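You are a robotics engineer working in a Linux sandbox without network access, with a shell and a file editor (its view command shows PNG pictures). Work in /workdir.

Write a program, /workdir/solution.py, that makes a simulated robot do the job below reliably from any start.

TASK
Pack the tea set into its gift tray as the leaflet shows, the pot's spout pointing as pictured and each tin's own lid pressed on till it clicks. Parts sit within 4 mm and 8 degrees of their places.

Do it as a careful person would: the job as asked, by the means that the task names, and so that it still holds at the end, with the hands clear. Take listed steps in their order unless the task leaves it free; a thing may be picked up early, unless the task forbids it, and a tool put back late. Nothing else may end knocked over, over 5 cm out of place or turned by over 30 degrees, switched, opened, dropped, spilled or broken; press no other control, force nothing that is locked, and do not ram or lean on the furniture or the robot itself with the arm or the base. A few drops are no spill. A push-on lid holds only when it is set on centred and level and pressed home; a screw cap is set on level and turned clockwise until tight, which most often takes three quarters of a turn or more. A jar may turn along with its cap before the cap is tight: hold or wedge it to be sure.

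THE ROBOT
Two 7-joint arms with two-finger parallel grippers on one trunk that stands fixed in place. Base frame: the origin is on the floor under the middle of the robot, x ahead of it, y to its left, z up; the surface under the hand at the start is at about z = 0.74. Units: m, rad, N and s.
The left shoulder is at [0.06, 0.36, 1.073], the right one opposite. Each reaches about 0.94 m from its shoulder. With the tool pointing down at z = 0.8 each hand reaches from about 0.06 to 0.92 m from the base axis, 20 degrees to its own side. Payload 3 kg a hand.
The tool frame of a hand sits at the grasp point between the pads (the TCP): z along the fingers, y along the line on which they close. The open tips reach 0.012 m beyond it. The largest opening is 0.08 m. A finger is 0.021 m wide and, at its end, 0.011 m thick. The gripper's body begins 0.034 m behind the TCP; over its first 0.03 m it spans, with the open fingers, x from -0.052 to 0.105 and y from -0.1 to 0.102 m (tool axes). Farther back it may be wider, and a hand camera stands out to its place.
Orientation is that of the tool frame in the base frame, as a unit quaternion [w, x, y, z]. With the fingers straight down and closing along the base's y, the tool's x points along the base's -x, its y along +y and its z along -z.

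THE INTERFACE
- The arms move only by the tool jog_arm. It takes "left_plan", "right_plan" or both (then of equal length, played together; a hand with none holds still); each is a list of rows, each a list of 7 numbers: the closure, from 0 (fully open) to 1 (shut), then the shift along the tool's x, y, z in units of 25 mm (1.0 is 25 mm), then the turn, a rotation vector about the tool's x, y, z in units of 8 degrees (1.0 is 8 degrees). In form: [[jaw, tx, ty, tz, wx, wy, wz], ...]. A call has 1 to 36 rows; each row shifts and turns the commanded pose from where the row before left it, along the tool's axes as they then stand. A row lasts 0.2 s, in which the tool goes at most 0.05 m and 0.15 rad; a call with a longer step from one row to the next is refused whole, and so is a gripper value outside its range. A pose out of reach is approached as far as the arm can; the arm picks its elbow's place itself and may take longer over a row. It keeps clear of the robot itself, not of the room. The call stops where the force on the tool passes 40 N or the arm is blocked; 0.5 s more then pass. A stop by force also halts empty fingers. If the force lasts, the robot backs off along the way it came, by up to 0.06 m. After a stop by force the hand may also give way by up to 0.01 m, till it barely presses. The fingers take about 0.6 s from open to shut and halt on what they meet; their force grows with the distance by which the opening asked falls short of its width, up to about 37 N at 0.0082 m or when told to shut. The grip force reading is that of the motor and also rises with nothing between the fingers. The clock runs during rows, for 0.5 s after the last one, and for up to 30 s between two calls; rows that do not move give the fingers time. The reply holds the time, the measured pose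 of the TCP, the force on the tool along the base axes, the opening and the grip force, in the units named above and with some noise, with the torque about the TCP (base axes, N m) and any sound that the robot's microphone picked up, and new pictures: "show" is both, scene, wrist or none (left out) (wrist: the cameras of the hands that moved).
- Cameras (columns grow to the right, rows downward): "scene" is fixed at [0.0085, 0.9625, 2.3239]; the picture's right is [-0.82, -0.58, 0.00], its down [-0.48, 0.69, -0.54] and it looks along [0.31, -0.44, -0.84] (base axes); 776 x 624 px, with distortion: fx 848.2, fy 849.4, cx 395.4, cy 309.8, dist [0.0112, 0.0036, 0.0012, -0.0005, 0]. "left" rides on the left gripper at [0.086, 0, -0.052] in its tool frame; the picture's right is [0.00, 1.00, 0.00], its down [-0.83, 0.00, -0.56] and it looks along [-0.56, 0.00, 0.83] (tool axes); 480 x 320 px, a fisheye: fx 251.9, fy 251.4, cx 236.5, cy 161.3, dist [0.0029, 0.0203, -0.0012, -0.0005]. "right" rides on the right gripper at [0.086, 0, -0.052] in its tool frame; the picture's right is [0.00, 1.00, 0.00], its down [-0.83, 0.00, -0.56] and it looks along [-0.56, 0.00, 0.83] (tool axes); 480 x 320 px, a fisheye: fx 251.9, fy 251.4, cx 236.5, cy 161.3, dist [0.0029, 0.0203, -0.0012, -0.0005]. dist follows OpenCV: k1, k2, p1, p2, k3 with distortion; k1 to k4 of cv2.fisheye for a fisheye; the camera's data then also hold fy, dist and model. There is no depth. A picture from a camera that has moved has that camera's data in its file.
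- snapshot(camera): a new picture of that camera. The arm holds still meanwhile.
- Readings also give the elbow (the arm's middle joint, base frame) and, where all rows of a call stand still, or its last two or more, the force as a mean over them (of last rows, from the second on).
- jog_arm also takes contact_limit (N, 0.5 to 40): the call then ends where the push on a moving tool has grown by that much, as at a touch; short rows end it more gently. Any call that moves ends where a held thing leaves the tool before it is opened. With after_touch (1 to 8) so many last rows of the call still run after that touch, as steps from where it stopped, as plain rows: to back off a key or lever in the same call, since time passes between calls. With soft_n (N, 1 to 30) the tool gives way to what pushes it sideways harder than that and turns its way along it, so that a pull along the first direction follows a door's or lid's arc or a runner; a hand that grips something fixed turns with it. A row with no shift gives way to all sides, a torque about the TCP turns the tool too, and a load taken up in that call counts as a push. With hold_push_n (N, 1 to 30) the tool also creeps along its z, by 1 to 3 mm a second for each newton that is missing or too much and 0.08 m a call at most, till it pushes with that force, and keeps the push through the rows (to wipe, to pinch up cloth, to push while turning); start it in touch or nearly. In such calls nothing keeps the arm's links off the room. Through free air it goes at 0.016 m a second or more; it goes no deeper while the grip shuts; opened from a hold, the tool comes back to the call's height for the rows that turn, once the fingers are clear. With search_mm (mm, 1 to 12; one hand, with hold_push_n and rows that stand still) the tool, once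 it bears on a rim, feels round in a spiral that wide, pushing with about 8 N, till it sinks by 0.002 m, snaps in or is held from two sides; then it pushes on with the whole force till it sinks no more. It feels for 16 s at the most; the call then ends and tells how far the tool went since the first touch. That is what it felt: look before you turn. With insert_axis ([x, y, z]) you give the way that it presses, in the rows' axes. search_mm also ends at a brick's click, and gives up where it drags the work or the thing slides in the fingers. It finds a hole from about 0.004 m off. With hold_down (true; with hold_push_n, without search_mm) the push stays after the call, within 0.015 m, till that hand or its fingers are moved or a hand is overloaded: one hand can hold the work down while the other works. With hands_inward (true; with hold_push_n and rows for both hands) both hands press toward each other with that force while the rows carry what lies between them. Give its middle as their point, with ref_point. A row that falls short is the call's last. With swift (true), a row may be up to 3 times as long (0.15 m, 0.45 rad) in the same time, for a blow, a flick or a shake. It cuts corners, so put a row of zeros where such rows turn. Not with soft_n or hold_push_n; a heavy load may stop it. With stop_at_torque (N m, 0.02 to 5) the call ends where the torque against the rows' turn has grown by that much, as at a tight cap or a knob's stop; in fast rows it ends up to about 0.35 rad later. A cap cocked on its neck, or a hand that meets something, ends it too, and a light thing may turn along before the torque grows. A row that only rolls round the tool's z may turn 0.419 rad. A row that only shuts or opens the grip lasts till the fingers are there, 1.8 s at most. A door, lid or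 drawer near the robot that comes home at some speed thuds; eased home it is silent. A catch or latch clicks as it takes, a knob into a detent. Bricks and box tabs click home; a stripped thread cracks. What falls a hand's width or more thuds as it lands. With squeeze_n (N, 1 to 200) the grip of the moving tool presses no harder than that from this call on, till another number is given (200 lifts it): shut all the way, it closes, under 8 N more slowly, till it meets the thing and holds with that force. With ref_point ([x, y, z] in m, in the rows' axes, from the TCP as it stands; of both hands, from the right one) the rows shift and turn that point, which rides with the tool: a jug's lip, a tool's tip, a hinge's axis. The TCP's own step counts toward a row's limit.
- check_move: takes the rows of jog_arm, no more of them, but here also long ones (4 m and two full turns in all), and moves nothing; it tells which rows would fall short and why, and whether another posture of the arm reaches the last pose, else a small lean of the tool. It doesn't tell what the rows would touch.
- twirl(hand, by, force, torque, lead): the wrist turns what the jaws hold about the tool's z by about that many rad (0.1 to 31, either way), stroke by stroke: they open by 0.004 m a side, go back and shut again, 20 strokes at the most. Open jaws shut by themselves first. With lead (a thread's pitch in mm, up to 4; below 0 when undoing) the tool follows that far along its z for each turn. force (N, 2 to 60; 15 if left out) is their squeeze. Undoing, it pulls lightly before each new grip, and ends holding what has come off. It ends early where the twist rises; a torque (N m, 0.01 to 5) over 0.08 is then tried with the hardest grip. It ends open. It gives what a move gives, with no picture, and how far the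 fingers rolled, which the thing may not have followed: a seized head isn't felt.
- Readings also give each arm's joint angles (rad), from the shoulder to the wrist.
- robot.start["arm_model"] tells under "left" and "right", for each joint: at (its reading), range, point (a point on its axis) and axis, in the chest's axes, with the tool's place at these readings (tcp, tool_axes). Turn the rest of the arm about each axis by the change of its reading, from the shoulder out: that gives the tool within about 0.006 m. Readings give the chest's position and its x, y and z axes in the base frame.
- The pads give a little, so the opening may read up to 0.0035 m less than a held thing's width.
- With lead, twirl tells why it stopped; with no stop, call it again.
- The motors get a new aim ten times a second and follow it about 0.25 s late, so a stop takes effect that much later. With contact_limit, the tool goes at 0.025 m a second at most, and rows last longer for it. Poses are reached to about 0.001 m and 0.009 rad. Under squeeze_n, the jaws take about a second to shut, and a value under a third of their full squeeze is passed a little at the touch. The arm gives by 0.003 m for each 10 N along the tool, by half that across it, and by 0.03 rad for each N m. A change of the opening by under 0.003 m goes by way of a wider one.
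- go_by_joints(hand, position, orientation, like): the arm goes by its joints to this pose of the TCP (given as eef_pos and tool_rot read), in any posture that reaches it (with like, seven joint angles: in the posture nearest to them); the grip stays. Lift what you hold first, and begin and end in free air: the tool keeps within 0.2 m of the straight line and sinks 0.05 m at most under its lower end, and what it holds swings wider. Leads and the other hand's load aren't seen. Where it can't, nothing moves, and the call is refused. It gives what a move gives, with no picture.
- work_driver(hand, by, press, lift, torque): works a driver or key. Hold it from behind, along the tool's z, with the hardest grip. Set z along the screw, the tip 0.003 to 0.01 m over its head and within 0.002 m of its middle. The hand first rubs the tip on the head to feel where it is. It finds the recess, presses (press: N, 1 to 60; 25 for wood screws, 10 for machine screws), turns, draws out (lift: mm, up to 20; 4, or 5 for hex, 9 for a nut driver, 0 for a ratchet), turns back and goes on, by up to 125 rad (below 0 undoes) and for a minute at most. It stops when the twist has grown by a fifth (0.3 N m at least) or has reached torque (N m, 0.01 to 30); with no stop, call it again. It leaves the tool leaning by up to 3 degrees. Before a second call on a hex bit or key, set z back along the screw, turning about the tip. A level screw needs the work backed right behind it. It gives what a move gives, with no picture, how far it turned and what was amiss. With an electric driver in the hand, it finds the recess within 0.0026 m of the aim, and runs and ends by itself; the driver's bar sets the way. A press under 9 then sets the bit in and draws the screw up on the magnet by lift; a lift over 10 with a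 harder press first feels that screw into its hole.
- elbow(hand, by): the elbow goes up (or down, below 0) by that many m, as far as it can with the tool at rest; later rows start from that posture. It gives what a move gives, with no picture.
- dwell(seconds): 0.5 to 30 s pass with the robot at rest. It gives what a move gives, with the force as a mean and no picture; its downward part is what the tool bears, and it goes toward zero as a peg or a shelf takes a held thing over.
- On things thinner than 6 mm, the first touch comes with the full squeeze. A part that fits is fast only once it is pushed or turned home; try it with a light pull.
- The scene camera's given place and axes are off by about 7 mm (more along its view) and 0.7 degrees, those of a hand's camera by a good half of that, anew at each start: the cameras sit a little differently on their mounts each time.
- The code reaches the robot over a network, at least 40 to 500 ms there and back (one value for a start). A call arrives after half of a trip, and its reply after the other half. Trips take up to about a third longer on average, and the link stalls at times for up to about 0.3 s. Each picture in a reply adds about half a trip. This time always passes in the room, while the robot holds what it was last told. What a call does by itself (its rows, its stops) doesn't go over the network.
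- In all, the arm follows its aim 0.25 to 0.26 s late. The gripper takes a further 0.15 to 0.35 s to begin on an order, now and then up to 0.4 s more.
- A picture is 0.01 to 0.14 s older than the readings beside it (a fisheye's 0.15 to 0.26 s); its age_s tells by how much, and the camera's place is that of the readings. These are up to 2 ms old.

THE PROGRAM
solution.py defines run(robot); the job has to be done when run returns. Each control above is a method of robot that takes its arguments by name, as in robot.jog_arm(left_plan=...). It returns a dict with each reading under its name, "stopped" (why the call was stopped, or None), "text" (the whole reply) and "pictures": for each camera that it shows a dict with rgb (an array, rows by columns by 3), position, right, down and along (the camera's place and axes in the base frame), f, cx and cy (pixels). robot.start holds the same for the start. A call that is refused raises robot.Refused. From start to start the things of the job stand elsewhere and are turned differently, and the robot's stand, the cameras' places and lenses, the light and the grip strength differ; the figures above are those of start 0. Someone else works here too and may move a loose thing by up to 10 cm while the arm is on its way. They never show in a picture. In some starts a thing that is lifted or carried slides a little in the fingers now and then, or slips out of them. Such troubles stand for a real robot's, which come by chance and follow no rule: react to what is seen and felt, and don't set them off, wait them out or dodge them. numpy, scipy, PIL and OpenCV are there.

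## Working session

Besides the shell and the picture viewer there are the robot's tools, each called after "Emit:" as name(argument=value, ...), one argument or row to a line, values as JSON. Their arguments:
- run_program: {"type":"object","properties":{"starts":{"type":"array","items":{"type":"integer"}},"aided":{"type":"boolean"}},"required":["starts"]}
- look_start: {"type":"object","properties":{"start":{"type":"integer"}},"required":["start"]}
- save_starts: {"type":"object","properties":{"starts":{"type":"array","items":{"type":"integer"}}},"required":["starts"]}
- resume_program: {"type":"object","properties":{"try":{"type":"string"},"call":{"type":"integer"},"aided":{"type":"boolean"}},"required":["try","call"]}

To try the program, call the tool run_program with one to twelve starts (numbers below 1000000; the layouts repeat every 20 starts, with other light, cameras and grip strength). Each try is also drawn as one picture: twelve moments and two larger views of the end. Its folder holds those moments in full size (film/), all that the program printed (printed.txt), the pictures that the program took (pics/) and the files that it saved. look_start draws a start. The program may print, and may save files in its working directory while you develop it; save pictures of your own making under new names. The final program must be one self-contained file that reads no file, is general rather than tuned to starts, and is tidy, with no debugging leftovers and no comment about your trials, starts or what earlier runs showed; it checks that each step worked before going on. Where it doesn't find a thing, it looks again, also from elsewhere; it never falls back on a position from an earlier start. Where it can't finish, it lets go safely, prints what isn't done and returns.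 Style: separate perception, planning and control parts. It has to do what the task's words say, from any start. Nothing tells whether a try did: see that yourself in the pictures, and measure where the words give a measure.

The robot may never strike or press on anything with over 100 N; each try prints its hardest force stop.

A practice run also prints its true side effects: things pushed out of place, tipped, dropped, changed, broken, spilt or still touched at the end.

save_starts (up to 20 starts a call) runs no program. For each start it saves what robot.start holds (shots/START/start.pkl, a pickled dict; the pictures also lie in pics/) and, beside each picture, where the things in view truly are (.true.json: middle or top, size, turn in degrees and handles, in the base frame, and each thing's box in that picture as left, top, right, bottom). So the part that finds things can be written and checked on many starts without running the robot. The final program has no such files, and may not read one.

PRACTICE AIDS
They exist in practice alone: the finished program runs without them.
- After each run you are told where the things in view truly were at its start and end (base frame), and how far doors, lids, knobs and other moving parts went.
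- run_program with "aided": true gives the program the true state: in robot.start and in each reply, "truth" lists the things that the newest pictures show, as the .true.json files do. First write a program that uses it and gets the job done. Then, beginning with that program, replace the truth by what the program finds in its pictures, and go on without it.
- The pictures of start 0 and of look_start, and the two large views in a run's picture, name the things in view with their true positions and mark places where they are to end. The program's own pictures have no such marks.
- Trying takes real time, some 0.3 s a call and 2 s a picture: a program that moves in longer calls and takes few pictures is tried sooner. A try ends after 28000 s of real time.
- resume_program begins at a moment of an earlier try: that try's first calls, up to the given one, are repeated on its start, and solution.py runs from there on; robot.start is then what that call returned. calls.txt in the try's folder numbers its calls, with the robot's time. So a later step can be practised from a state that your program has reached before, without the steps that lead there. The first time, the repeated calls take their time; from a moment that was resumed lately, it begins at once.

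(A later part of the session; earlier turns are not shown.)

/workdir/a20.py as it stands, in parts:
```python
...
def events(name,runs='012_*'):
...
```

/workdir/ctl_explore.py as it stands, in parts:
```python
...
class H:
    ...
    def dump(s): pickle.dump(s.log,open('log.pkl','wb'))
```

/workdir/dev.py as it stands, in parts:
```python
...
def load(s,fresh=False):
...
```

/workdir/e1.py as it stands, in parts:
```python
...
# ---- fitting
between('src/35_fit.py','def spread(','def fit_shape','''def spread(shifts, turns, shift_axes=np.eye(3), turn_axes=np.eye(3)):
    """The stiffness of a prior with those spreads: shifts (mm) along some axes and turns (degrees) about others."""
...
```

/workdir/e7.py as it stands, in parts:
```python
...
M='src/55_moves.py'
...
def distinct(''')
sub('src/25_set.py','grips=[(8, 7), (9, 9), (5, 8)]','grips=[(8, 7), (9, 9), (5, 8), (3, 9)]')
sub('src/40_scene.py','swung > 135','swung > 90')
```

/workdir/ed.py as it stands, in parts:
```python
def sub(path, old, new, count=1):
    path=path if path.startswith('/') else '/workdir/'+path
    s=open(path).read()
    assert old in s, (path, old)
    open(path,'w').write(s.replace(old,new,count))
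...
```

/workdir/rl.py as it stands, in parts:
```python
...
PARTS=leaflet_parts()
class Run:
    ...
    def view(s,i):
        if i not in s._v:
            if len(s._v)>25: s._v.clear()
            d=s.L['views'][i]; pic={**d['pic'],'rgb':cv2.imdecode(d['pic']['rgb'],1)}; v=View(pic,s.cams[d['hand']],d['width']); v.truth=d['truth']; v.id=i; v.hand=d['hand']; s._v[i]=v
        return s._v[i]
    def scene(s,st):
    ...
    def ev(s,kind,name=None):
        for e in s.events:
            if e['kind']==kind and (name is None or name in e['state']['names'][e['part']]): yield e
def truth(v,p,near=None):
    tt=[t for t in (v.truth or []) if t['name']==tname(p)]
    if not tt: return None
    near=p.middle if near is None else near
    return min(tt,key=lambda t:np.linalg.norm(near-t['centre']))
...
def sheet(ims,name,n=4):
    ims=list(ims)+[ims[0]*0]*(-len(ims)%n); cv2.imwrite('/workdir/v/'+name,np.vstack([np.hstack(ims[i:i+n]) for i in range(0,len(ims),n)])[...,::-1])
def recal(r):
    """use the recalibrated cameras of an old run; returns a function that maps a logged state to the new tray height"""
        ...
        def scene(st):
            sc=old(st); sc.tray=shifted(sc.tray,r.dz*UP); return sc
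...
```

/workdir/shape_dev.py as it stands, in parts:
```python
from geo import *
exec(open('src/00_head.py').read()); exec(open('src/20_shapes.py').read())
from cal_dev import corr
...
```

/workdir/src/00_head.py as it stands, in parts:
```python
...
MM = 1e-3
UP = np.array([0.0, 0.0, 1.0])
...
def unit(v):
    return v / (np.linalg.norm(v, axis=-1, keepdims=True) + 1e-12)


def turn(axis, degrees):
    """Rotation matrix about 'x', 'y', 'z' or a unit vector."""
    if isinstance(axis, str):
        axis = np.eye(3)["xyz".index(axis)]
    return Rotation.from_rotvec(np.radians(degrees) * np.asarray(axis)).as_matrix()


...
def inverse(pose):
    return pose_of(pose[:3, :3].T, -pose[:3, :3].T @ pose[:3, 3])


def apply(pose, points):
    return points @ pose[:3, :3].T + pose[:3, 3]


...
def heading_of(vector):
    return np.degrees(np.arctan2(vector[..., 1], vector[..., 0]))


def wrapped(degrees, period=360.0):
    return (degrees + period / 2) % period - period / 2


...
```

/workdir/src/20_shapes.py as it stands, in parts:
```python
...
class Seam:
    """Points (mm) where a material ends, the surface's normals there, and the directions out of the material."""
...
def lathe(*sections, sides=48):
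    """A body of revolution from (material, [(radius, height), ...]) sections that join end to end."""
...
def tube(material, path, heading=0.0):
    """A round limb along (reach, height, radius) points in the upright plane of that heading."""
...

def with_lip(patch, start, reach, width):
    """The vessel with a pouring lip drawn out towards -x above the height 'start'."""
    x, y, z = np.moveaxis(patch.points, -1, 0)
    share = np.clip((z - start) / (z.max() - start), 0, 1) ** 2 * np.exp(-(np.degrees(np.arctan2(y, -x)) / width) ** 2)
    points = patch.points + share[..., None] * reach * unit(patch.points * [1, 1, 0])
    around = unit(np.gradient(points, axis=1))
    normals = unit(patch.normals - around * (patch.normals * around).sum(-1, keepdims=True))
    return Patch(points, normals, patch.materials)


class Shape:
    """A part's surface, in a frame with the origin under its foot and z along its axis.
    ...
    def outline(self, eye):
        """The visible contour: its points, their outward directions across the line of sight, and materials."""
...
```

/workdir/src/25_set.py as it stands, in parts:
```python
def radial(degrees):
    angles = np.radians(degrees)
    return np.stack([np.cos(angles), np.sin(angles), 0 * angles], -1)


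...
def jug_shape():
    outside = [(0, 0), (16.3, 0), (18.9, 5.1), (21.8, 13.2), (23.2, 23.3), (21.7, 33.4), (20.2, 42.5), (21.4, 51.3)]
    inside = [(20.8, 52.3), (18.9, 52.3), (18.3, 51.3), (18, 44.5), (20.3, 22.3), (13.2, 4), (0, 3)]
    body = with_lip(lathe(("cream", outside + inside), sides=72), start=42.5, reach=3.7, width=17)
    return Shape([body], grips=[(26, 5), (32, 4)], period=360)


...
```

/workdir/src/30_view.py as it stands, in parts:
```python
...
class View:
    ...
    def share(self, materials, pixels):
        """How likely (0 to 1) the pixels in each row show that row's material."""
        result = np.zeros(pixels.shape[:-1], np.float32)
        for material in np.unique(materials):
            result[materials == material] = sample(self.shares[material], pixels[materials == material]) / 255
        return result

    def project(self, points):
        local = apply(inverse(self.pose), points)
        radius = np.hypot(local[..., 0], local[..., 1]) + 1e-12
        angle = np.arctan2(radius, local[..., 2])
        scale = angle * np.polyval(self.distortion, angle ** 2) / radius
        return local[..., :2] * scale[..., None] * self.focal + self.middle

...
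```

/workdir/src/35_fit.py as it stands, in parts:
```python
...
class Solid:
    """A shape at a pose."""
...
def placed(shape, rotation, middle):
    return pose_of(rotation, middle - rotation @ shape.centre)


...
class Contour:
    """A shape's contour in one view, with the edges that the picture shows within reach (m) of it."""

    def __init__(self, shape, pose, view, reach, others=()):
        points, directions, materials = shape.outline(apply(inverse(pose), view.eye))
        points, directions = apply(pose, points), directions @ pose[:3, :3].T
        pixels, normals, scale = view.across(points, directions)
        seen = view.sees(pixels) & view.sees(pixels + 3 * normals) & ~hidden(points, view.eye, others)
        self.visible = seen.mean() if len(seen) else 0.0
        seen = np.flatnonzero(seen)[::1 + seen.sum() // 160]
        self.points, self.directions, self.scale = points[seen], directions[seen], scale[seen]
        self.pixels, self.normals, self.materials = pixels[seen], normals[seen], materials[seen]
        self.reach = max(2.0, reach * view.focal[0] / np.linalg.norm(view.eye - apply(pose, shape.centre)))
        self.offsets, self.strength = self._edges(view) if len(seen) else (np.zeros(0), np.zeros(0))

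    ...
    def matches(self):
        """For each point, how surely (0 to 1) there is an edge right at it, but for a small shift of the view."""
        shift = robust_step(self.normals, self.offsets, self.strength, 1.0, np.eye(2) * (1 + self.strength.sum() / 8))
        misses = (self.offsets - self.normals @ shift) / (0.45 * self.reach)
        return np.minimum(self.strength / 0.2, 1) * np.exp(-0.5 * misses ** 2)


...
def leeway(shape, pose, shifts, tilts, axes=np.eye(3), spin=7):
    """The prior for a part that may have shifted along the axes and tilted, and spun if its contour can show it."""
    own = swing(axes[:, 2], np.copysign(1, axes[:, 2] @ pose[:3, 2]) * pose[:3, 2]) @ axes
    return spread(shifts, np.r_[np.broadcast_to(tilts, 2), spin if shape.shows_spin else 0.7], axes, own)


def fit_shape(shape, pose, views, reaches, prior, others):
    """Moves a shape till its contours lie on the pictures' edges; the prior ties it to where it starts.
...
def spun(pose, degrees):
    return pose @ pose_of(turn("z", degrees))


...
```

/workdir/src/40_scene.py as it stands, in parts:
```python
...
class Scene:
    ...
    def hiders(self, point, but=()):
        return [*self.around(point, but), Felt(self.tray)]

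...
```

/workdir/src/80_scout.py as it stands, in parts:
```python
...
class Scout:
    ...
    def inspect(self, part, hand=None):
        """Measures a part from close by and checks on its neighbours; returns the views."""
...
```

View /workdir/v/a.png

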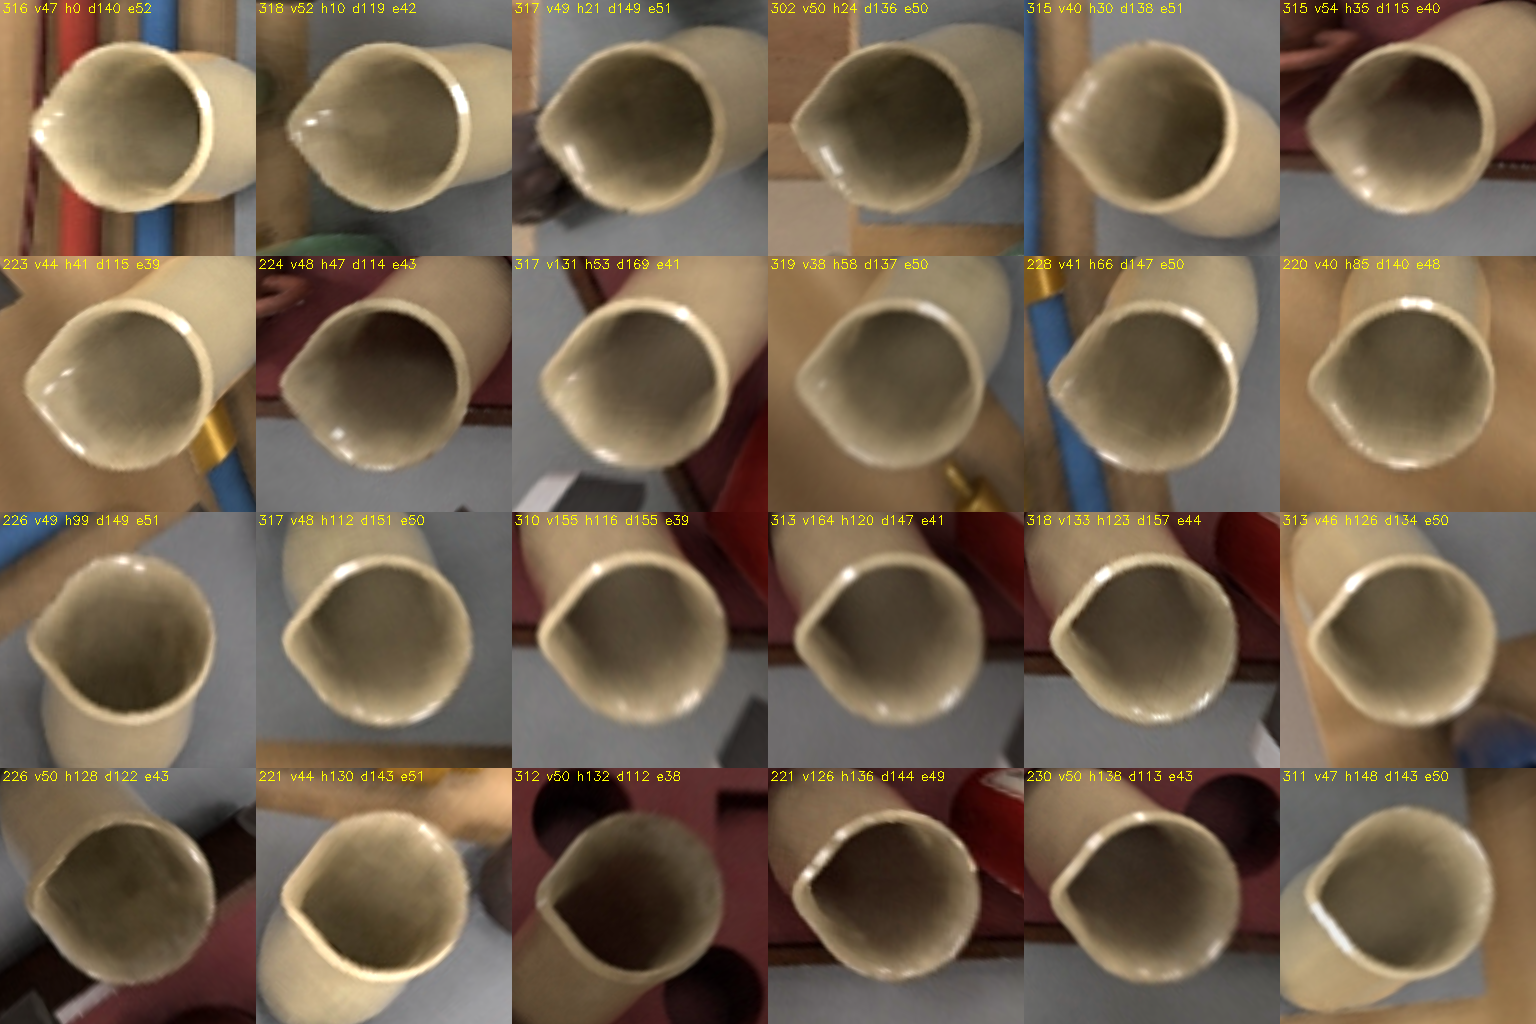

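```bash
cd /workdir && cat > a73.py <<'EOF'
from rl import *
import sys
C=pickle.load(open('cache/a70.pkl','rb'))
r=None;p=PARTS[2];seen=set();R=[]
for c in C:
    if c['name']!='jug' or c['kind']=='held': continue
    if r is None or r.name!=c['run']: r=recal(Run(c['run']))
    for i in c['views']:
        if (c['run'],i) in seen: continue
        seen.add((c['run'],i)); v=r.view(i); e=apply(inverse(c['pose']),v.eye)-.052*UP
        if np.linalg.norm(e)>.17: continue
        k=Contour(p.shape,c['pose'],v,2*MM)
        q=apply(inverse(c['pose']),k.points)/MM; d=k.directions@c['pose'][:3,:3]; rad=(d*unit(q*[1,1,0])).sum(1)
        g=(q[:,2]>50)&(k.strength>.2)&(abs(rad)>.5)
        R+=list(np.c_[heading_of(-q),np.hypot(q[:,0],q[:,1]),k.offsets/k.scale/MM/rad,np.sign(rad),q[:,2],(unit(q*[1,1,0])@unit(e*[1,1,0]))][g])
R=np.array(R)
for s in(1,-1):
  for side in (-1,0,1):
    print('outer' if s>0 else 'inner','side',side)
    for a in list(range(0,50,5))+[60,90,135]:
        g=(R[:,3]==s)&(abs(abs(R[:,0])-a)<(2.5 if a<50 else 10))&(np.round(R[:,5])==side)
        if g.sum()>4: print('  ',a,g.sum(),'model r %.2f z %.1f  res %.2f'%(np.median(R[g,1]),np.median(R[g,4]),np.median(R[g,2])))
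EOF
python a73.py
```

```text
outer side -1
   0 28 model r 24.50 z 52.3  res 0.73
   5 66 model r 24.19 z 52.3  res 0.95
   10 68 model r 23.42 z 52.3  res 0.86
   15 51 model r 22.50 z 52.3  res 0.78
   20 58 model r 21.73 z 52.3  res 0.54
   25 52 model r 21.23 z 52.3  res 0.51
   30 51 model r 20.96 z 52.3  res 0.40
   35 46 model r 20.85 z 52.3  res 0.52
   40 41 model r 20.81 z 52.3  res 0.44
   45 40 model r 20.80 z 52.3  res 0.55
   60 191 model r 20.80 z 52.3  res 0.23
   90 237 model r 20.80 z 52.3  res 0.35
   135 169 model r 20.80 z 52.3  res 0.55
outer side 0
   0 19 model r 24.44 z 52.3  res 1.24
   5 22 model r 24.17 z 51.8  res 1.10
   10 43 model r 23.49 z 51.4  res 1.03
   15 30 model r 22.65 z 51.7  res 0.70
   20 40 model r 21.96 z 51.7  res 0.65
   25 27 model r 21.48 z 51.8  res 0.41
   30 24 model r 21.25 z 51.8  res 0.40
   35 39 model r 21.16 z 51.8  res 0.27
   40 60 model r 21.13 z 51.8  res 0.31
   45 67 model r 21.03 z 51.9  res 0.28
   60 180 model r 20.94 z 52.1  res 0.34
   90 108 model r 21.00 z 52.0  res 0.41
   135 149 model r 21.17 z 51.7  res 0.49
outer side 1
inner side -1
inner side 0
   0 12 model r 21.27 z 51.3  res 0.80
   5 10 model r 21.19 z 51.4  res 0.38
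   60 27 model r 18.28 z 51.3  res -0.20
   90 12 model r 18.29 z 51.3  res -0.31
   135 21 model r 18.30 z 51.3  res 0.42
inner side 1
   0 48 model r 21.67 z 51.6  res 0.34
   5 78 model r 22.29 z 52.3  res -0.26
   10 56 model r 21.52 z 52.3  res -0.20
   15 50 model r 20.60 z 52.3  res -0.15
   20 51 model r 19.83 z 52.3  res -0.21
   25 52 model r 19.33 z 52.3  res -0.25
   30 53 model r 19.06 z 52.3  res -0.30
   35 52 model r 18.95 z 52.3  res -0.27
   40 55 model r 18.91 z 52.3  res -0.28
   45 56 model r 18.90 z 52.3  res -0.28
   60 229 model r 18.90 z 52.3  res -0.19
   90 297 model r 18.88 z 52.3  res -0.10
   135 202 model r 18.90 z 52.3  res -0.23
```

```bash
cd /workdir && python - <<'EOF'
from ed import *
import inspect; print(inspect.signature(sub), inspect.signature(between))
sub('src/35_fit.py','def __init__(self, shape, pose, view, reach, others=()):','def __init__(self, shape, pose, view, reach, others=(), most=160):')
sub('src/35_fit.py','seen.sum() // 160]','seen.sum() // most]')
sub('src/25_set.py','reach=3.7','reach=4.1')
EOF
cat ed.py; cat > a74.py <<'EOF'
from rl import *
import sys,time
C=pickle.load(open('cache/a70.pkl','rb')); name=sys.argv[1]
r=None;out=[]; A=np.arange(0,360,5 if name=='jug' else 7.5)
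for c in C:
    if c['name']!=name: continue
    if r is None or r.name!=c['run']: r=recal(Run(c['run']))
    e=r.events[c['ev']]; sc=r.scene(e['state']); p=sc.parts[e['part']]; others=sc.hiders(p.middle,but=[p]); vs=[r.view(i) for i in c['views']]
    # refit at a wrong spin, as the search would start
    pose=spun(c['pose'],90)
    if c['kind']!='held': pose=fit_shape(p.shape,pose,vs,(3,2,1.5),leeway(p.shape,pose,(5,5,.1),.1),others)
    pose=spun(pose,heading_of(c['pose'][:3,0])-heading_of(pose[:3,0]))
    t0=time.time(); M=np.zeros((len(vs),len(A),2))
    for j,v in enumerate(vs):
        for k,a in enumerate(A):
            m=Contour(p.shape,spun(pose,a),v,1.6*MM,others,most=9999); m=m.matches() if len(m.points) else np.zeros(0)
            M[j,k]=m.sum(),len(m)
    out.append(dict(c,M=M,t=time.time()-t0))
pickle.dump((A,out),open('cache/a74_%s.pkl'%name,'wb'))
EOF
(python a74.py jug &  python a74.py tortoise; wait) 2>&1 | tail
```

```text
(path, old, new, count=1) (path, a, b, new)
def sub(path, old, new, count=1):
    path=path if path.startswith('/') else '/workdir/'+path
    s=open(path).read()
    assert old in s, (path, old)
    open(path,'w').write(s.replace(old,new,count))
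def between(path, a, b, new):
    path=path if path.startswith('/') else '/workdir/'+path
    s=open(path).read(); i=s.index(a); j=s.index(b,i) if b else len(s)
    open(path,'w').write(s[:i]+new+s[j:])
```

```bash
cd /workdir && cat > a75.py <<'EOF'
from rl import *
import sys
for name in sys.argv[1:]:
  A,out=pickle.load(open('cache/a74_%s.pkl'%name,'rb')); W=wrapped(A)
  for base in (.3,.5):
    print(name,'base',base,'t %.2f'%np.mean([o['t'] for o in out]))
    for key in sorted({(c['kind'],c['tray'],len(c['views'])) for c in out}):
        X=[]
        for c in out:
            if (c['kind'],c['tray'],len(c['views']))!=key: continue
            m=(c['M'][...,0]-base*c['M'][...,1]).sum(0); b=W[m.argmax()]
            X.append((b,m[abs(W)<8].max()-m[abs(W)>22].max(),m[abs(W)<8].max()-np.median(m),m[abs(W)>22].max()-np.median(m)))
        X=np.array(X); print('  ',key,len(X),'wrong',(abs(X[:,0])>8).sum(),'margin',np.percentile(X[:,1],[0,10,50]),'peak',np.percentile(X[:,2],[0,10,50]),'false',np.percentile(X[:,3],[50,90,100]))
EOF
python a75.py jug tortoise
```

```text
jug base 0.3 t 0.37
   ('held', True, 1) 26 wrong 16 margin [-2.87 -1.66 -0.02] peak [-0.65 -0.02  4.27] false [3.06 5.71 7.19]
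   ('refit', False, 2) 24 wrong 1 margin [ 2.21  4.25 10.89] peak [12.58 15.53 19.47] false [ 9.39 12.   16.54]
   ('refit', False, 3) 25 wrong 1 margin [ 8.18 11.71 18.32] peak [18.04 25.45 30.9 ] false [12.28 15.41 16.07]
   ('refit', True, 1) 25 wrong 0 margin [2.95 3.55 6.59] peak [ 7.42 10.65 12.22] false [5.24 8.25 8.85]
   ('refit', True, 2) 29 wrong 2 margin [-0.02  7.39 10.94] peak [ 9.96 15.33 19.41] false [ 8.58 10.53 11.67]
   ('refit', True, 3) 1 wrong 0 margin [26.29 26.29 26.29] peak [38.85 38.85 38.85] false [12.56 12.56 12.56]
   ('review', False, 2) 1 wrong 0 margin [9.25 9.25 9.25] peak [17.67 17.67 17.67] false [8.42 8.42 8.42]
jug base 0.5 t 0.37
   ('held', True, 1) 26 wrong 17 margin [-2.6  -1.46 -0.02] peak [-1.17 -0.01  3.22] false [2.29 4.33 5.76]
   ('refit', False, 2) 24 wrong 0 margin [ 4.41  6.5  11.95] peak [12.69 14.86 20.25] false [ 8.12  9.51 15.92]
   ('refit', False, 3) 25 wrong 0 margin [ 9.58 13.29 19.86] peak [17.42 25.36 31.56] false [10.89 14.22 15.28]
   ('refit', True, 1) 25 wrong 0 margin [1.68 4.61 7.71] peak [ 8.35 10.07 12.33] false [4.73 7.02 8.15]
   ('refit', True, 2) 29 wrong 0 margin [ 2.38  7.96 11.34] peak [11.1  15.26 19.31] false [ 7.7   9.81 11.3 ]
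   ('refit', True, 3) 1 wrong 0 margin [28.89 28.89 28.89] peak [39.17 39.17 39.17] false [10.28 10.28 10.28]
   ('review', False, 2) 1 wrong 0 margin [11.45 11.45 11.45] peak [17.63 17.63 17.63] false [6.19 6.19 6.19]
tortoise base 0.3 t 0.24
   ('held', True, 1) 26 wrong 6 margin [-2.05 -0.67  1.28] peak [1.43 2.46 4.84] false [3.49 4.41 5.19]
   ('refit', False, 2) 33 wrong 0 margin [ 4.    7.94 13.35] peak [13.66 20.73 25.28] false [11.36 14.69 16.73]
   ('refit', False, 3) 26 wrong 1 margin [ 7.32 16.9  26.62] peak [19.18 28.69 40.23] false [15.56 20.79 24.18]
   ('refit', True, 1) 26 wrong 2 margin [-1.91  1.17  4.7 ] peak [ 6.64  8.77 11.13] false [ 6.92  8.9  10.42]
   ('refit', True, 2) 30 wrong 1 margin [-0.28  5.82 10.65] peak [13.71 18.27 19.7 ] false [10.2  12.76 14.6 ]
   ('refit', True, 3) 2 wrong 0 margin [17.68 18.2  20.27] peak [30.33 30.81 32.76] false [12.49 12.61 12.64]
tortoise base 0.5 t 0.24
   ('held', True, 1) 26 wrong 10 margin [-2.94 -1.48  1.36] peak [0.64 1.49 3.63] false [3.1  4.64 5.12]
   ('refit', False, 2) 33 wrong 0 margin [ 4.4   9.59 13.72] peak [15.67 20.29 25.62] false [11.9  14.52 16.85]
   ('refit', False, 3) 26 wrong 1 margin [ 3.72 16.75 26.48] peak [17.23 28.45 39.69] false [15.45 19.97 24.16]
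   ('refit', True, 1) 26 wrong 2 margin [-2.31  0.48  4.13] peak [ 6.97  8.9  11.5 ] false [ 7.75  9.05 11.31]
   ('refit', True, 2) 30 wrong 0 margin [0.72 6.2  9.87] peak [13.21 17.84 20.39] false [10.57 13.12 14.45]
   ('refit', True, 3) 2 wrong 0 margin [16.37 16.86 18.81] peak [28.43 28.91 30.84] false [12.03 12.06 12.06]
```

```bash
cd /workdir && cat > a76.py <<'EOF'
"""true turn of a part in the hand at gripping, and at letting go"""
from rl import *
import sys
for d in sorted(glob.glob('runs/014*')+glob.glob('runs/015*')):
    r=Run(d[5:]); line=d[-3:]
    for name in sys.argv[1:]:
      E=[e for e in r.events if e['kind'] in('refit','held') and e['state']['names'][e['part']]==name]
      for k,e in enumerate(E):
        if e['kind']=='held' and E[k-1]['kind']=='refit':
            p=next(p for p in PARTS if p.name==name); n=k
            while n<len(E) and E[n]['kind']=='held': n+=1
            if n==len(E): continue
            def yaw(e):
                v=r.view(e['views'][0]); t=truth(v,p,apply(e['pose'],p.shape.centre)); return (np.nan,0,0) if not t else (t['yaw'],heading_of(v.tool[:3,1]),wrapped(heading_of(e['pose'][:3,0])-t['yaw'],p.shape.period))
            a,b,c,dd=yaw(E[k-1]),yaw(e),yaw(E[n-1]),yaw(E[n])
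            line+=' | %s rel %4.0f esterr %4.1f grip %4.1f held %4.1f seat %4.1f end %4.0f (est %4.1f)'%(name[:4],wrapped(a[0]-a[1],180),a[2],wrapped(b[0]-b[1]-a[0]+a[1],p.shape.period),c[2],wrapped(dd[0]-c[0]-dd[1]+c[1],p.shape.period),wrapped(dd[0]+90,p.shape.period),dd[2])
    print(line)
EOF
python a76.py jug; python a76.py tortoise
```

```text
220 | jug rel   86 esterr  1.8 grip  2.2 held  1.6 seat  0.5 end   -1 (est -0.3)
221 | jug rel   33 esterr -2.7 grip -0.6 held -2.0 seat -0.2 end    2 (est -3.1)
223 | jug rel  -50 esterr  1.2 grip -2.5 held  2.2 seat  0.5 end   -1 (est  2.2)
224 | jug rel  -39 esterr  1.9 grip -3.4 held  2.6 seat  0.4 end   -2 (est  2.9)
225 | jug rel  -82 esterr  1.0 grip  0.7 held  1.3 seat -0.1 end   -1 (est -0.5)
226 | jug rel   40 esterr -1.6 grip  1.2 held -0.5 seat -0.0 end    1 (est  1.8)
227 | jug rel   32 esterr -2.8 grip  0.4 held -2.7 seat -0.2 end    3 (est -3.3)
228 | jug rel  -40 esterr  1.2 grip -2.2 held  2.1 seat -0.5 end   -2 (est  4.4)
230 | jug rel   48 esterr  2.3 grip  0.9 held  3.0 seat  0.1 end   -3 (est  2.2)
231 | jug rel  -90 esterr  1.4 grip -1.0 held  0.6 seat  0.6 end    1 (est -0.6)
234 | jug rel  -78 esterr  1.8 grip -4.2 held  1.4 seat  0.2 end   -1 (est  0.6)
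236 | jug rel  -61 esterr  0.8 grip  0.4 held  0.4 seat  0.5 end    0 (est  0.3)
301 | jug rel   22 esterr -1.0 grip -1.2 held -0.8 seat -0.5 end    1 (est -0.4)
302 | jug rel   45 esterr -0.5 grip  5.7 held -0.6 seat -0.1 end    1 (est  0.0)
309 | jug rel  -42 esterr  2.5 grip -5.4 held  7.4 seat  0.5 end   -7 (est  3.3)
310 | jug rel   35 esterr  1.0 grip  5.0 held  0.5 seat -0.5 end   -1 (est  2.2)
311 | jug rel   89 esterr  1.7 grip  0.4 held -0.1 seat -0.4 end    0 (est -0.5)
312 | jug rel  -37 esterr  0.5 grip -4.4 held  1.2 seat -0.0 end   -1 (est -1.5)
313 | jug rel   10 esterr 24.0 grip  5.8 held 23.0 seat  0.1 end  -23 (est  5.8) | jug rel   66 esterr  0.3 grip  3.4 held  0.3 seat  0.5 end    1 (est  1.0)
315 | jug rel    9 esterr -0.6 grip 33.6 held -0.5 seat 118.8 end  -80 (est -4.4) | jug rel  -51 esterr  2.3 grip -1.2 held  2.4 seat -0.0 end   -2 (est  2.2)
316 | jug rel  -61 esterr  1.0 grip  0.5 held  1.0 seat -0.1 end   -1 (est  1.4)
317 | jug rel   63 esterr 62.2 grip  4.5 held 64.0 seat -0.2 end  -64 (est 64.1)
318 | jug rel  -82 esterr  1.6 grip -0.4 held  2.3 seat -0.0 end   -2 (est  1.8)
319 | jug rel   30 esterr -1.1 grip  0.6 held -0.1 seat  0.5 end    1 (est -1.9)
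220 | tort rel  -49 esterr -1.4 grip  6.2 held -3.6 seat  0.2 end    4 (est -6.0)
221 | tort rel  -19 esterr  0.0 grip -1.7 held -0.4 seat  0.0 end    1 (est -0.6)
223 | tort rel  -51 esterr -0.5 grip  6.7 held -2.9 seat -0.1 end    3 (est -2.0)
224 | tort rel   40 esterr  0.2 grip -0.8 held  2.7 seat  0.1 end   -2 (est  1.2)
225 | tort rel  -12 esterr  1.5 grip  0.8 held -0.8 seat -0.4 end    1 (est  2.0)
226 | tort rel   39 esterr  0.7 grip  1.3 held  2.6 seat -0.1 end   -2 (est  3.5)
227 | tort rel  -40 esterr  0.2 grip  4.2 held -2.5 seat  0.3 end    3 (est -1.6)
228 | tort rel  -31 esterr  0.6 grip  0.2 held -0.3 seat -0.5 end    0 (est  1.6)
230 | tort rel   19 esterr  0.7 grip  0.5 held  0.0 seat  0.0 end    0 (est  1.0)
231 | tort rel  -82 esterr  0.3 grip  2.0 held -4.5 seat 60.5 end    6 (est  0.1) | tort rel   39 esterr  1.5 grip  0.2 held  2.6 seat  0.0 end   -2 (est  1.4)
234 | tort rel   -2 esterr  1.0 grip  0.4 held  0.1 seat  0.5 end    1 (est  0.0)
236 | tort rel   40 esterr  0.2 grip  0.2 held  2.2 seat -0.7 end   -3 (est  1.7)
301 | tort rel  -29 esterr -0.8 grip -1.3 held  0.3 seat -0.0 end    0 (est  0.9)
302 | tort rel    9 esterr  0.4 grip  1.1 held  0.8 seat -0.6 end   -1 (est  0.7)
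309 | tort rel  -51 esterr -0.0 grip 10.5 held -4.5 seat -2.4 end    4 (est  0.6)
310 | tort rel  -51 esterr  0.1 grip  9.1 held -3.4 seat  0.8 end    4 (est -5.1)
311 | tort rel  -77 esterr  1.2 grip  9.2 held -9.9 seat 154.2 end   -6 (est  9.1) | tort rel   31 esterr -0.3 grip -0.4 held  1.4 seat -0.5 end   -2 (est  0.4)
312 | tort rel  -51 esterr -0.2 grip 11.7 held -6.1 seat -0.0 end    6 (est -3.2) | tort rel  -11 esterr  0.5 grip -0.2 held  1.0 seat -0.0 end   -1 (est  1.2)
313 | tort rel  -23 esterr  3.3 grip -0.4 held  1.9 seat -0.1 end   -2 (est -0.4)
315 | tort rel  -51 esterr -0.2 grip 10.2 held -3.7 seat -0.3 end    4 (est -7.3)
316 | tort rel   29 esterr -0.0 grip  0.5 held  1.5 seat -0.2 end   -2 (est -0.0)
317 | tort rel   40 esterr  0.1 grip -0.5 held  1.9 seat -0.2 end   -2 (est  1.4)
318 | tort rel  -89 esterr -2.0 grip -8.6 held  6.2 seat 102.1 end   -2 (est  0.0) | tort rel  -50 esterr -0.5 grip  9.6 held -5.3 seat -0.5 end    5 (est -1.2)
319 | tort rel  -51 esterr  0.0 grip 11.8 held -6.1 seat  0.7 end    7 (est  1.1) | tort rel   40 esterr  0.6 grip -2.3 held  1.5 seat  0.1 end   -1 (est -0.0)
```

```bash
cd /workdir && cat > a77.py <<'EOF'
"""precision of spin: dense merit against fit_shape, from starts that are off by 7 degrees"""
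from rl import *
import sys,time
C=pickle.load(open('cache/a70.pkl','rb')); name=sys.argv[1]
r=None;out=[]; A=np.arange(-20,20.1,2.5)
for n,c in enumerate(C):
    if c['name']!=name: continue
    if r is None or r.name!=c['run']: r=recal(Run(c['run']))
    e=r.events[c['ev']]; sc=r.scene(e['state']); p=sc.parts[e['part']]; others=sc.hiders(p.middle,but=[p]); vs=[r.view(i) for i in c['views']]
    off=7*(-1)**len(out); sh=p.shape
    def lee(pose,spin): return leeway(sh,pose,(.5,.7,.4),(.6,1.3),vs[0].tool[:3,:3],spin=spin) if c['kind']=='held' else leeway(sh,pose,(5,5,.1),.1,spin=spin)
    err=lambda pose:wrapped(heading_of(pose[:3,0])-heading_of(c['pose'][:3,0]))
    s=spun(c['pose'],off)
    a=fit_shape(sh,s,vs,(4,3,2,1.5,1.5),lee(s,7),others); b=fit_shape(sh,s,vs,(4,3,2,2,1.5,1.5),lee(s,25),others)
    M=np.zeros((3,len(A)))
    for i,reach in enumerate((1.2,1.6,2.2)):
      for v in vs:
        for k,x in enumerate(A):
            m=Contour(sh,spun(a,x),v,reach*MM,others,most=9999); M[i,k]+=(m.matches()-.5).sum() if len(m.points) else 0
    out.append(dict(c,M=M,off=off,a=err(a),b=err(b)))
pickle.dump((A,out),open('cache/a77_%s.pkl'%name,'wb'))
EOF
(python a77.py jug &  python a77.py tortoise; wait) 2>&1 | tail
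cat > a78.py <<'EOF'
from rl import *
import sys
for name in sys.argv[1:]:
  A,out=pickle.load(open('cache/a77_%s.pkl'%name,'rb')); print(name)
  for key in sorted({(c['kind'],c['tray'],len(c['views'])) for c in out}):
        X=[]
        for c in out:
            if (c['kind'],c['tray'],len(c['views']))!=key: continue
            x=[c['a'],c['b']]
            for i,T in ((0,1.5),(1,.7),(1,1.5),(1,3),(2,1.5)):
                m=c['M'][i]/T-.5*(A/10)**2; w=np.exp(m-m.max()); x.append(c['a']+w@A/w.sum())
            X.append(x)
        X=np.array(X)
        if len(X)>5: print('  ',key,len(X),'rms',np.sqrt((X**2).mean(0)),'max',abs(X).max(0))
EOF
python a78.py jug tortoise
```

```text
jug
   ('held', True, 1) 26 rms [5.63 5.48 5.9  6.52 5.95 5.74 5.95] max [ 7.56  9.27 10.98 15.37 11.28  9.39 11.34]
   ('refit', False, 2) 24 rms [2.41 1.94 3.07 3.39 2.97 2.54 3.11] max [4.94 4.4  6.52 6.22 6.   5.69 6.78]
   ('refit', False, 3) 25 rms [1.82 1.53 2.17 2.47 2.19 1.94 2.3 ] max [3.26 3.68 4.61 5.03 4.58 3.76 4.23]
   ('refit', True, 1) 25 rms [2.29 1.87 1.58 2.2  1.73 1.58 2.1 ] max [4.54 4.08 3.58 5.73 4.03 3.14 4.64]
   ('refit', True, 2) 29 rms [2.82 2.46 2.56 2.84 2.26 1.62 2.43] max [5.33 4.36 6.68 6.71 5.04 3.38 4.95]
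tortoise
   ('held', True, 1) 26 rms [2.47 2.34 2.6  2.49 2.49 2.53 2.  ] max [4.9  5.47 5.53 6.16 5.32 5.24 4.26]
   ('refit', False, 2) 33 rms [1.57 1.44 1.51 1.7  1.55 1.36 1.57] max [4.16 3.76 3.93 4.3  3.99 3.79 4.19]
   ('refit', False, 3) 26 rms [2.3  2.58 2.56 2.69 2.7  2.66 2.84] max [10.6  11.97 10.57 10.62 10.92 11.51 11.4 ]
   ('refit', True, 1) 26 rms [2.85 2.9  1.78 1.8  1.96 2.15 2.34] max [8.44 9.34 5.14 3.79 5.37 6.04 8.27]
   ('refit', True, 2) 30 rms [2.67 2.78 1.23 1.4  1.28 1.23 1.37] max [8.76 9.52 2.41 3.79 3.19 2.77 2.63]
```

```bash
cd /workdir && cat > a79.py <<'EOF'
from rl import *
import sys
ims=[]
def crop2(v,s,point,label,half=.03,size=500):
    c=v.project(point); r=half*v.focal[0]/np.linalg.norm(v.eye-point); k=size/2/r
    M=np.array([[k,0,size/2-k*c[0]],[0,k,size/2-k*c[1]]])
    im=np.clip(cv2.warpAffine(v.rgb/v.camera.grey*230,M,(size,size),flags=cv2.INTER_CUBIC),0,255).astype(np.uint8)
    p=s.shape.outline(apply(inverse(s.pose),v.eye))[0]
    for a in (v.project(apply(s.pose,p))@M[:,:2].T+M[:,2]): cv2.circle(im,tuple(int(round(x)) for x in a),1,(0,255,255),-1)
    cv2.putText(im,label,(2,12),0,.5,(255,255,0),1); return im
for run,i in (('015_start309',133),('015_start315',97),('015_start310',120)):
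    r=Run(run); e=next(e for e in r.ev('held','tortoise') if e['views']==[i]); v=r.view(i); p=r.scene(e['state']).parts[e['part']]; t=truth(v,p)
    ims.append(crop2(v,Solid(p.shape,e['pose']),p.middle,'fit %s'%run))
    ims.append(crop2(v,Solid(p.shape,placed(p.shape,turn('z',t['yaw']),np.array(t['centre']))),p.middle,'truth'))
    print(t)
sheet(ims[::2]+ims[1::2],'a.png',3)
EOF
python a79.py
```

```text
{'name': 'clay tortoise', 'centre': [0.389, 0.067, 0.799], 'size': [0.038, 0.04, 0.032], 'yaw': -80.0, 'tilt': 0, 'foot_top_z': [0.783, 0.815]}
{'name': 'clay tortoise', 'centre': [0.536, 0.065, 0.799], 'size': [0.038, 0.04, 0.032], 'yaw': -80.0, 'tilt': 1, 'foot_top_z': [0.783, 0.816]}
{'name': 'clay tortoise', 'centre': [0.536, 0.216, 0.799], 'size': [0.038, 0.04, 0.032], 'yaw': -81.0, 'tilt': 0, 'foot_top_z': [0.783, 0.815]}
```

View /workdir/v/a.png

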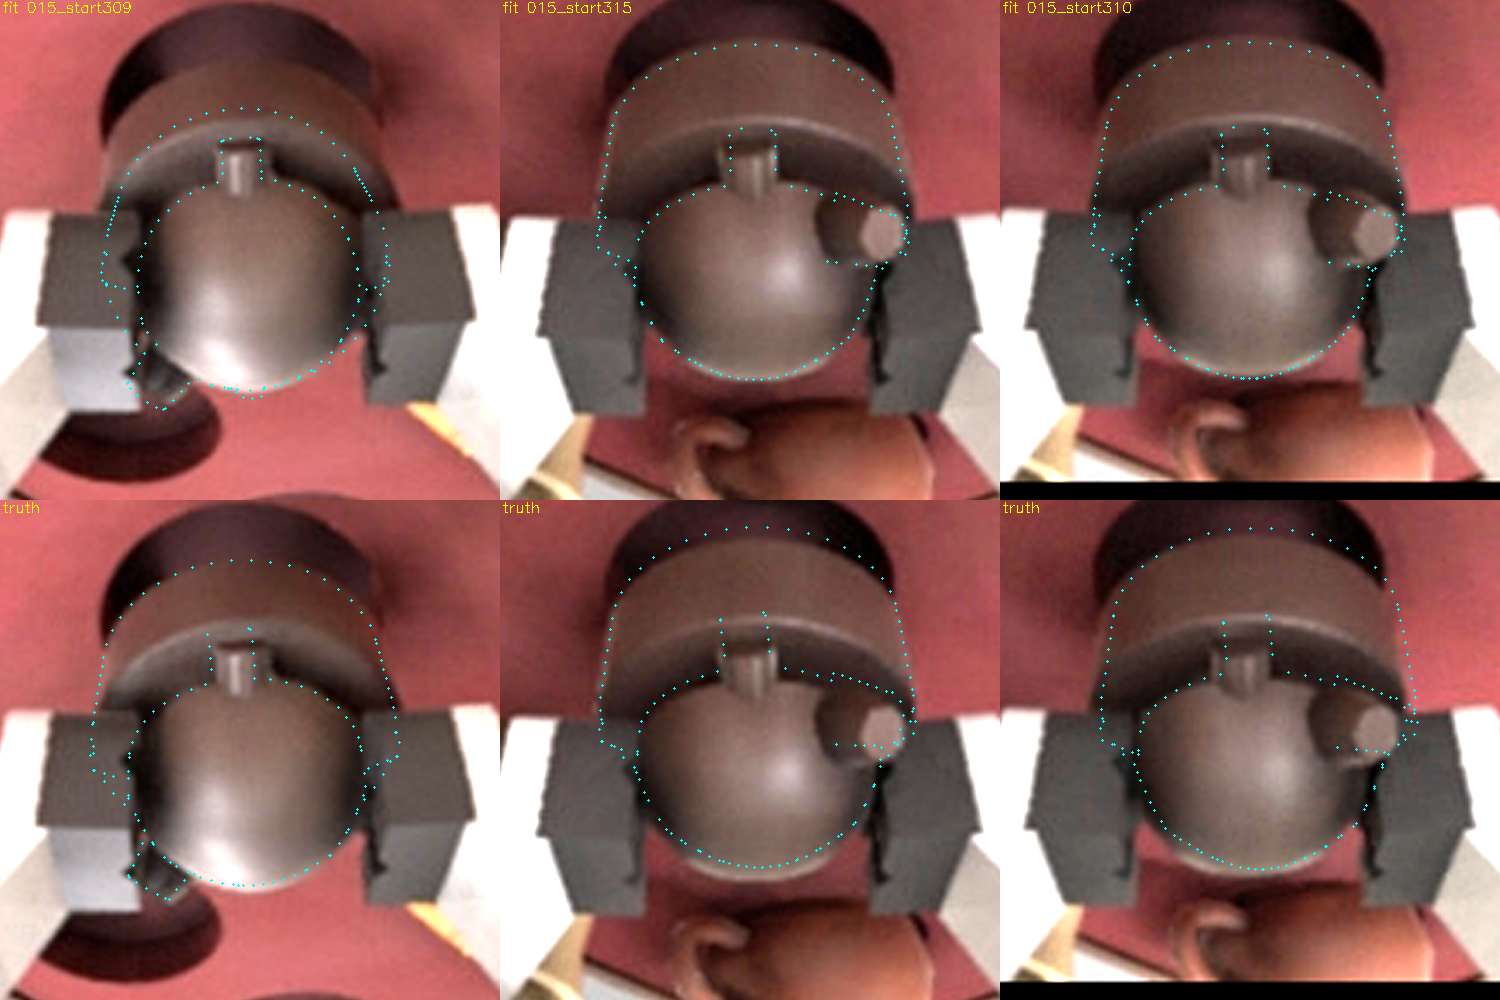

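```bash
cd /workdir && python - <<'EOF'
from ed import *
sub('src/20_shapes.py','''    points = patch.points + share[..., None] * reach * unit(patch.points * [1, 1, 0])''','''    points = patch.points * (1 + share[..., None] * [stretch, stretch, 0])''')
sub('src/20_shapes.py','def with_lip(patch, start, reach, width):','def with_lip(patch, start, stretch, width):')
sub('src/25_set.py','reach=4.1','stretch=0.205')
EOF
cat > a80.py <<'EOF'
"""fit the tortoise's model to logged views"""
from rl import *
import sys,time
C=[c for c in pickle.load(open('cache/a70.pkl','rb')) if c['name']=='tortoise' and c['dist']<.19]
C=[c for c in C if c['kind']=='held']+[c for c in C if c['kind']!='held' and len(c['views'])!=2][::2]
def model(q):
    plinth=[(0,0),(q['R'],0),(q['R'],q['H']),(9.2,q['H'])]
    body=lathe(("brown",[*plinth,(9.2,q['z0']),(q['r0'],q['z0']),(q['r1'],21),(q['r2'],26),(q['r3'],30),(0,q['z4'])]))
    head=tube("brown",[(11.2,q['hz0'],q['hr0']),(q['hx'],q['hz1'],q['hr1'])],-90)
    legs=[tube("brown",[(10.2,q['lz0'],q['lr']),(q['lx'],q['lz1'],q['lr'])],h) for h in (q['b'],180-q['b'],-q['a'],q['a']-180)]
    ring=radial(np.arange(0,360,7.5))
    return Shape([body,head,*legs],grips=[(20,8)],period=360,seams=[Seam(q['R']*ring+q['H']*UP,ring,np.tile(UP,(len(ring),1)),'brown')])
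q=dict(R=18.5,H=13.2,z0=17.3,r0=13.7,r1=13.7,r2=11.3,r3=6.4,z4=31.7,hz0=18.7,hr0=4.3,hx=18,hz1=24.4,hr1=2.9,lz0=17.1,lr=2.7,lx=15.5,lz1=14.7,a=43,b=43)
D=[];r=None
for c in sorted(C,key=lambda c:c['run']):
    if r is None or r.name!=c['run']: r=recal(Run(c['run']))
    e=r.events[c['ev']]; sc=r.scene(e['state']); p=sc.parts[e['part']]; vs=[r.view(i) for i in c['views']]
    for v in vs: v.shares; v.balanced; v.rgb=v.smooth=None
    D.append(dict(c,vs=vs,others=sc.hiders(p.middle,but=[p])))
print(len(D),sum(len(d['vs']) for d in D),flush=True)
def total(q):
    sh=model(q); out=[]
    for d in D:
        for v in d['vs']:
            k=Contour(sh,d['pose'],v,1.3*MM,d['others'],most=9999)
            if len(k.points): out.append(k.matches().mean())
    return np.mean(out)
for rnd in range(4):
    sh=model(q)
    for d in D:
        lee=leeway(sh,d['pose'],(.5,.5,.4),.6,spin=.5) if d['kind']=='held' else leeway(sh,d['pose'],(3,3,.1),.1,spin=.5)
        d['pose']=fit_shape(sh,d['pose'],d['vs'],(2,1.5,1.5),lee,d['others'])
    best=total(q); print(rnd,'%.4f'%best,flush=True)
    for k in q:
        st=(2 if k in'ab' else .3 if k[:2] in('hr','lr') or k in('R','H') or k[0]=='r' else .6)*(1 if rnd<3 else .5)
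        for s in(st,-st):
            moved=False
            while (t:=total({**q,k:q[k]+s}))>best+1e-4: best=t; q[k]+=s; moved=True
            if moved: break
    print({k:round(v,1) for k,v in q.items()},'%.4f'%best,flush=True)
EOF
time timeout 560 python a80.py
```

```text
53 105
0 0.6861
{'R': 18.5, 'H': 13.5, 'z0': 17.3, 'r0': 14.0, 'r1': 13.7, 'r2': 11.0, 'r3': 7.3, 'z4': 33.5, 'hz0': 19.3, 'hr0': 4.9, 'hx': 18, 'hz1': 24.4, 'hr1': 2.9, 'lz0': 18.9, 'lr': 3.0, 'lx': 15.5, 'lz1': 14.7, 'a': 45, 'b': 45} 0.7149
1 0.7172
{'R': 18.5, 'H': 13.8, 'z0': 17.9, 'r0': 14.0, 'r1': 13.7, 'r2': 11.0, 'r3': 7.9, 'z4': 33.5, 'hz0': 19.3, 'hr0': 4.9, 'hx': 18, 'hz1': 24.4, 'hr1': 2.9, 'lz0': 19.5, 'lr': 3.3, 'lx': 15.5, 'lz1': 14.7, 'a': 45, 'b': 45} 0.7244
2 0.7264
{'R': 18.5, 'H': 14.1, 'z0': 17.9, 'r0': 14.0, 'r1': 13.7, 'r2': 11.0, 'r3': 7.9, 'z4': 33.5, 'hz0': 19.3, 'hr0': 4.9, 'hx': 18, 'hz1': 24.4, 'hr1': 2.9, 'lz0': 19.5, 'lr': 3.3, 'lx': 15.5, 'lz1': 14.7, 'a': 45, 'b': 45} 0.7266
3 0.7295
{'R': 18.5, 'H': 14.1, 'z0': 17.9, 'r0': 14.0, 'r1': 13.7, 'r2': 11.0, 'r3': 7.9, 'z4': 33.5, 'hz0': 19.3, 'hr0': 4.9, 'hx': 18.3, 'hz1': 24.7, 'hr1': 2.8, 'lz0': 19.5, 'lr': 3.3, 'lx': 15.5, 'lz1': 14.7, 'a': 45, 'b': 45} 0.7314
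real	0m52.192s
user	0m51.359s
sys	0m0.775s
```

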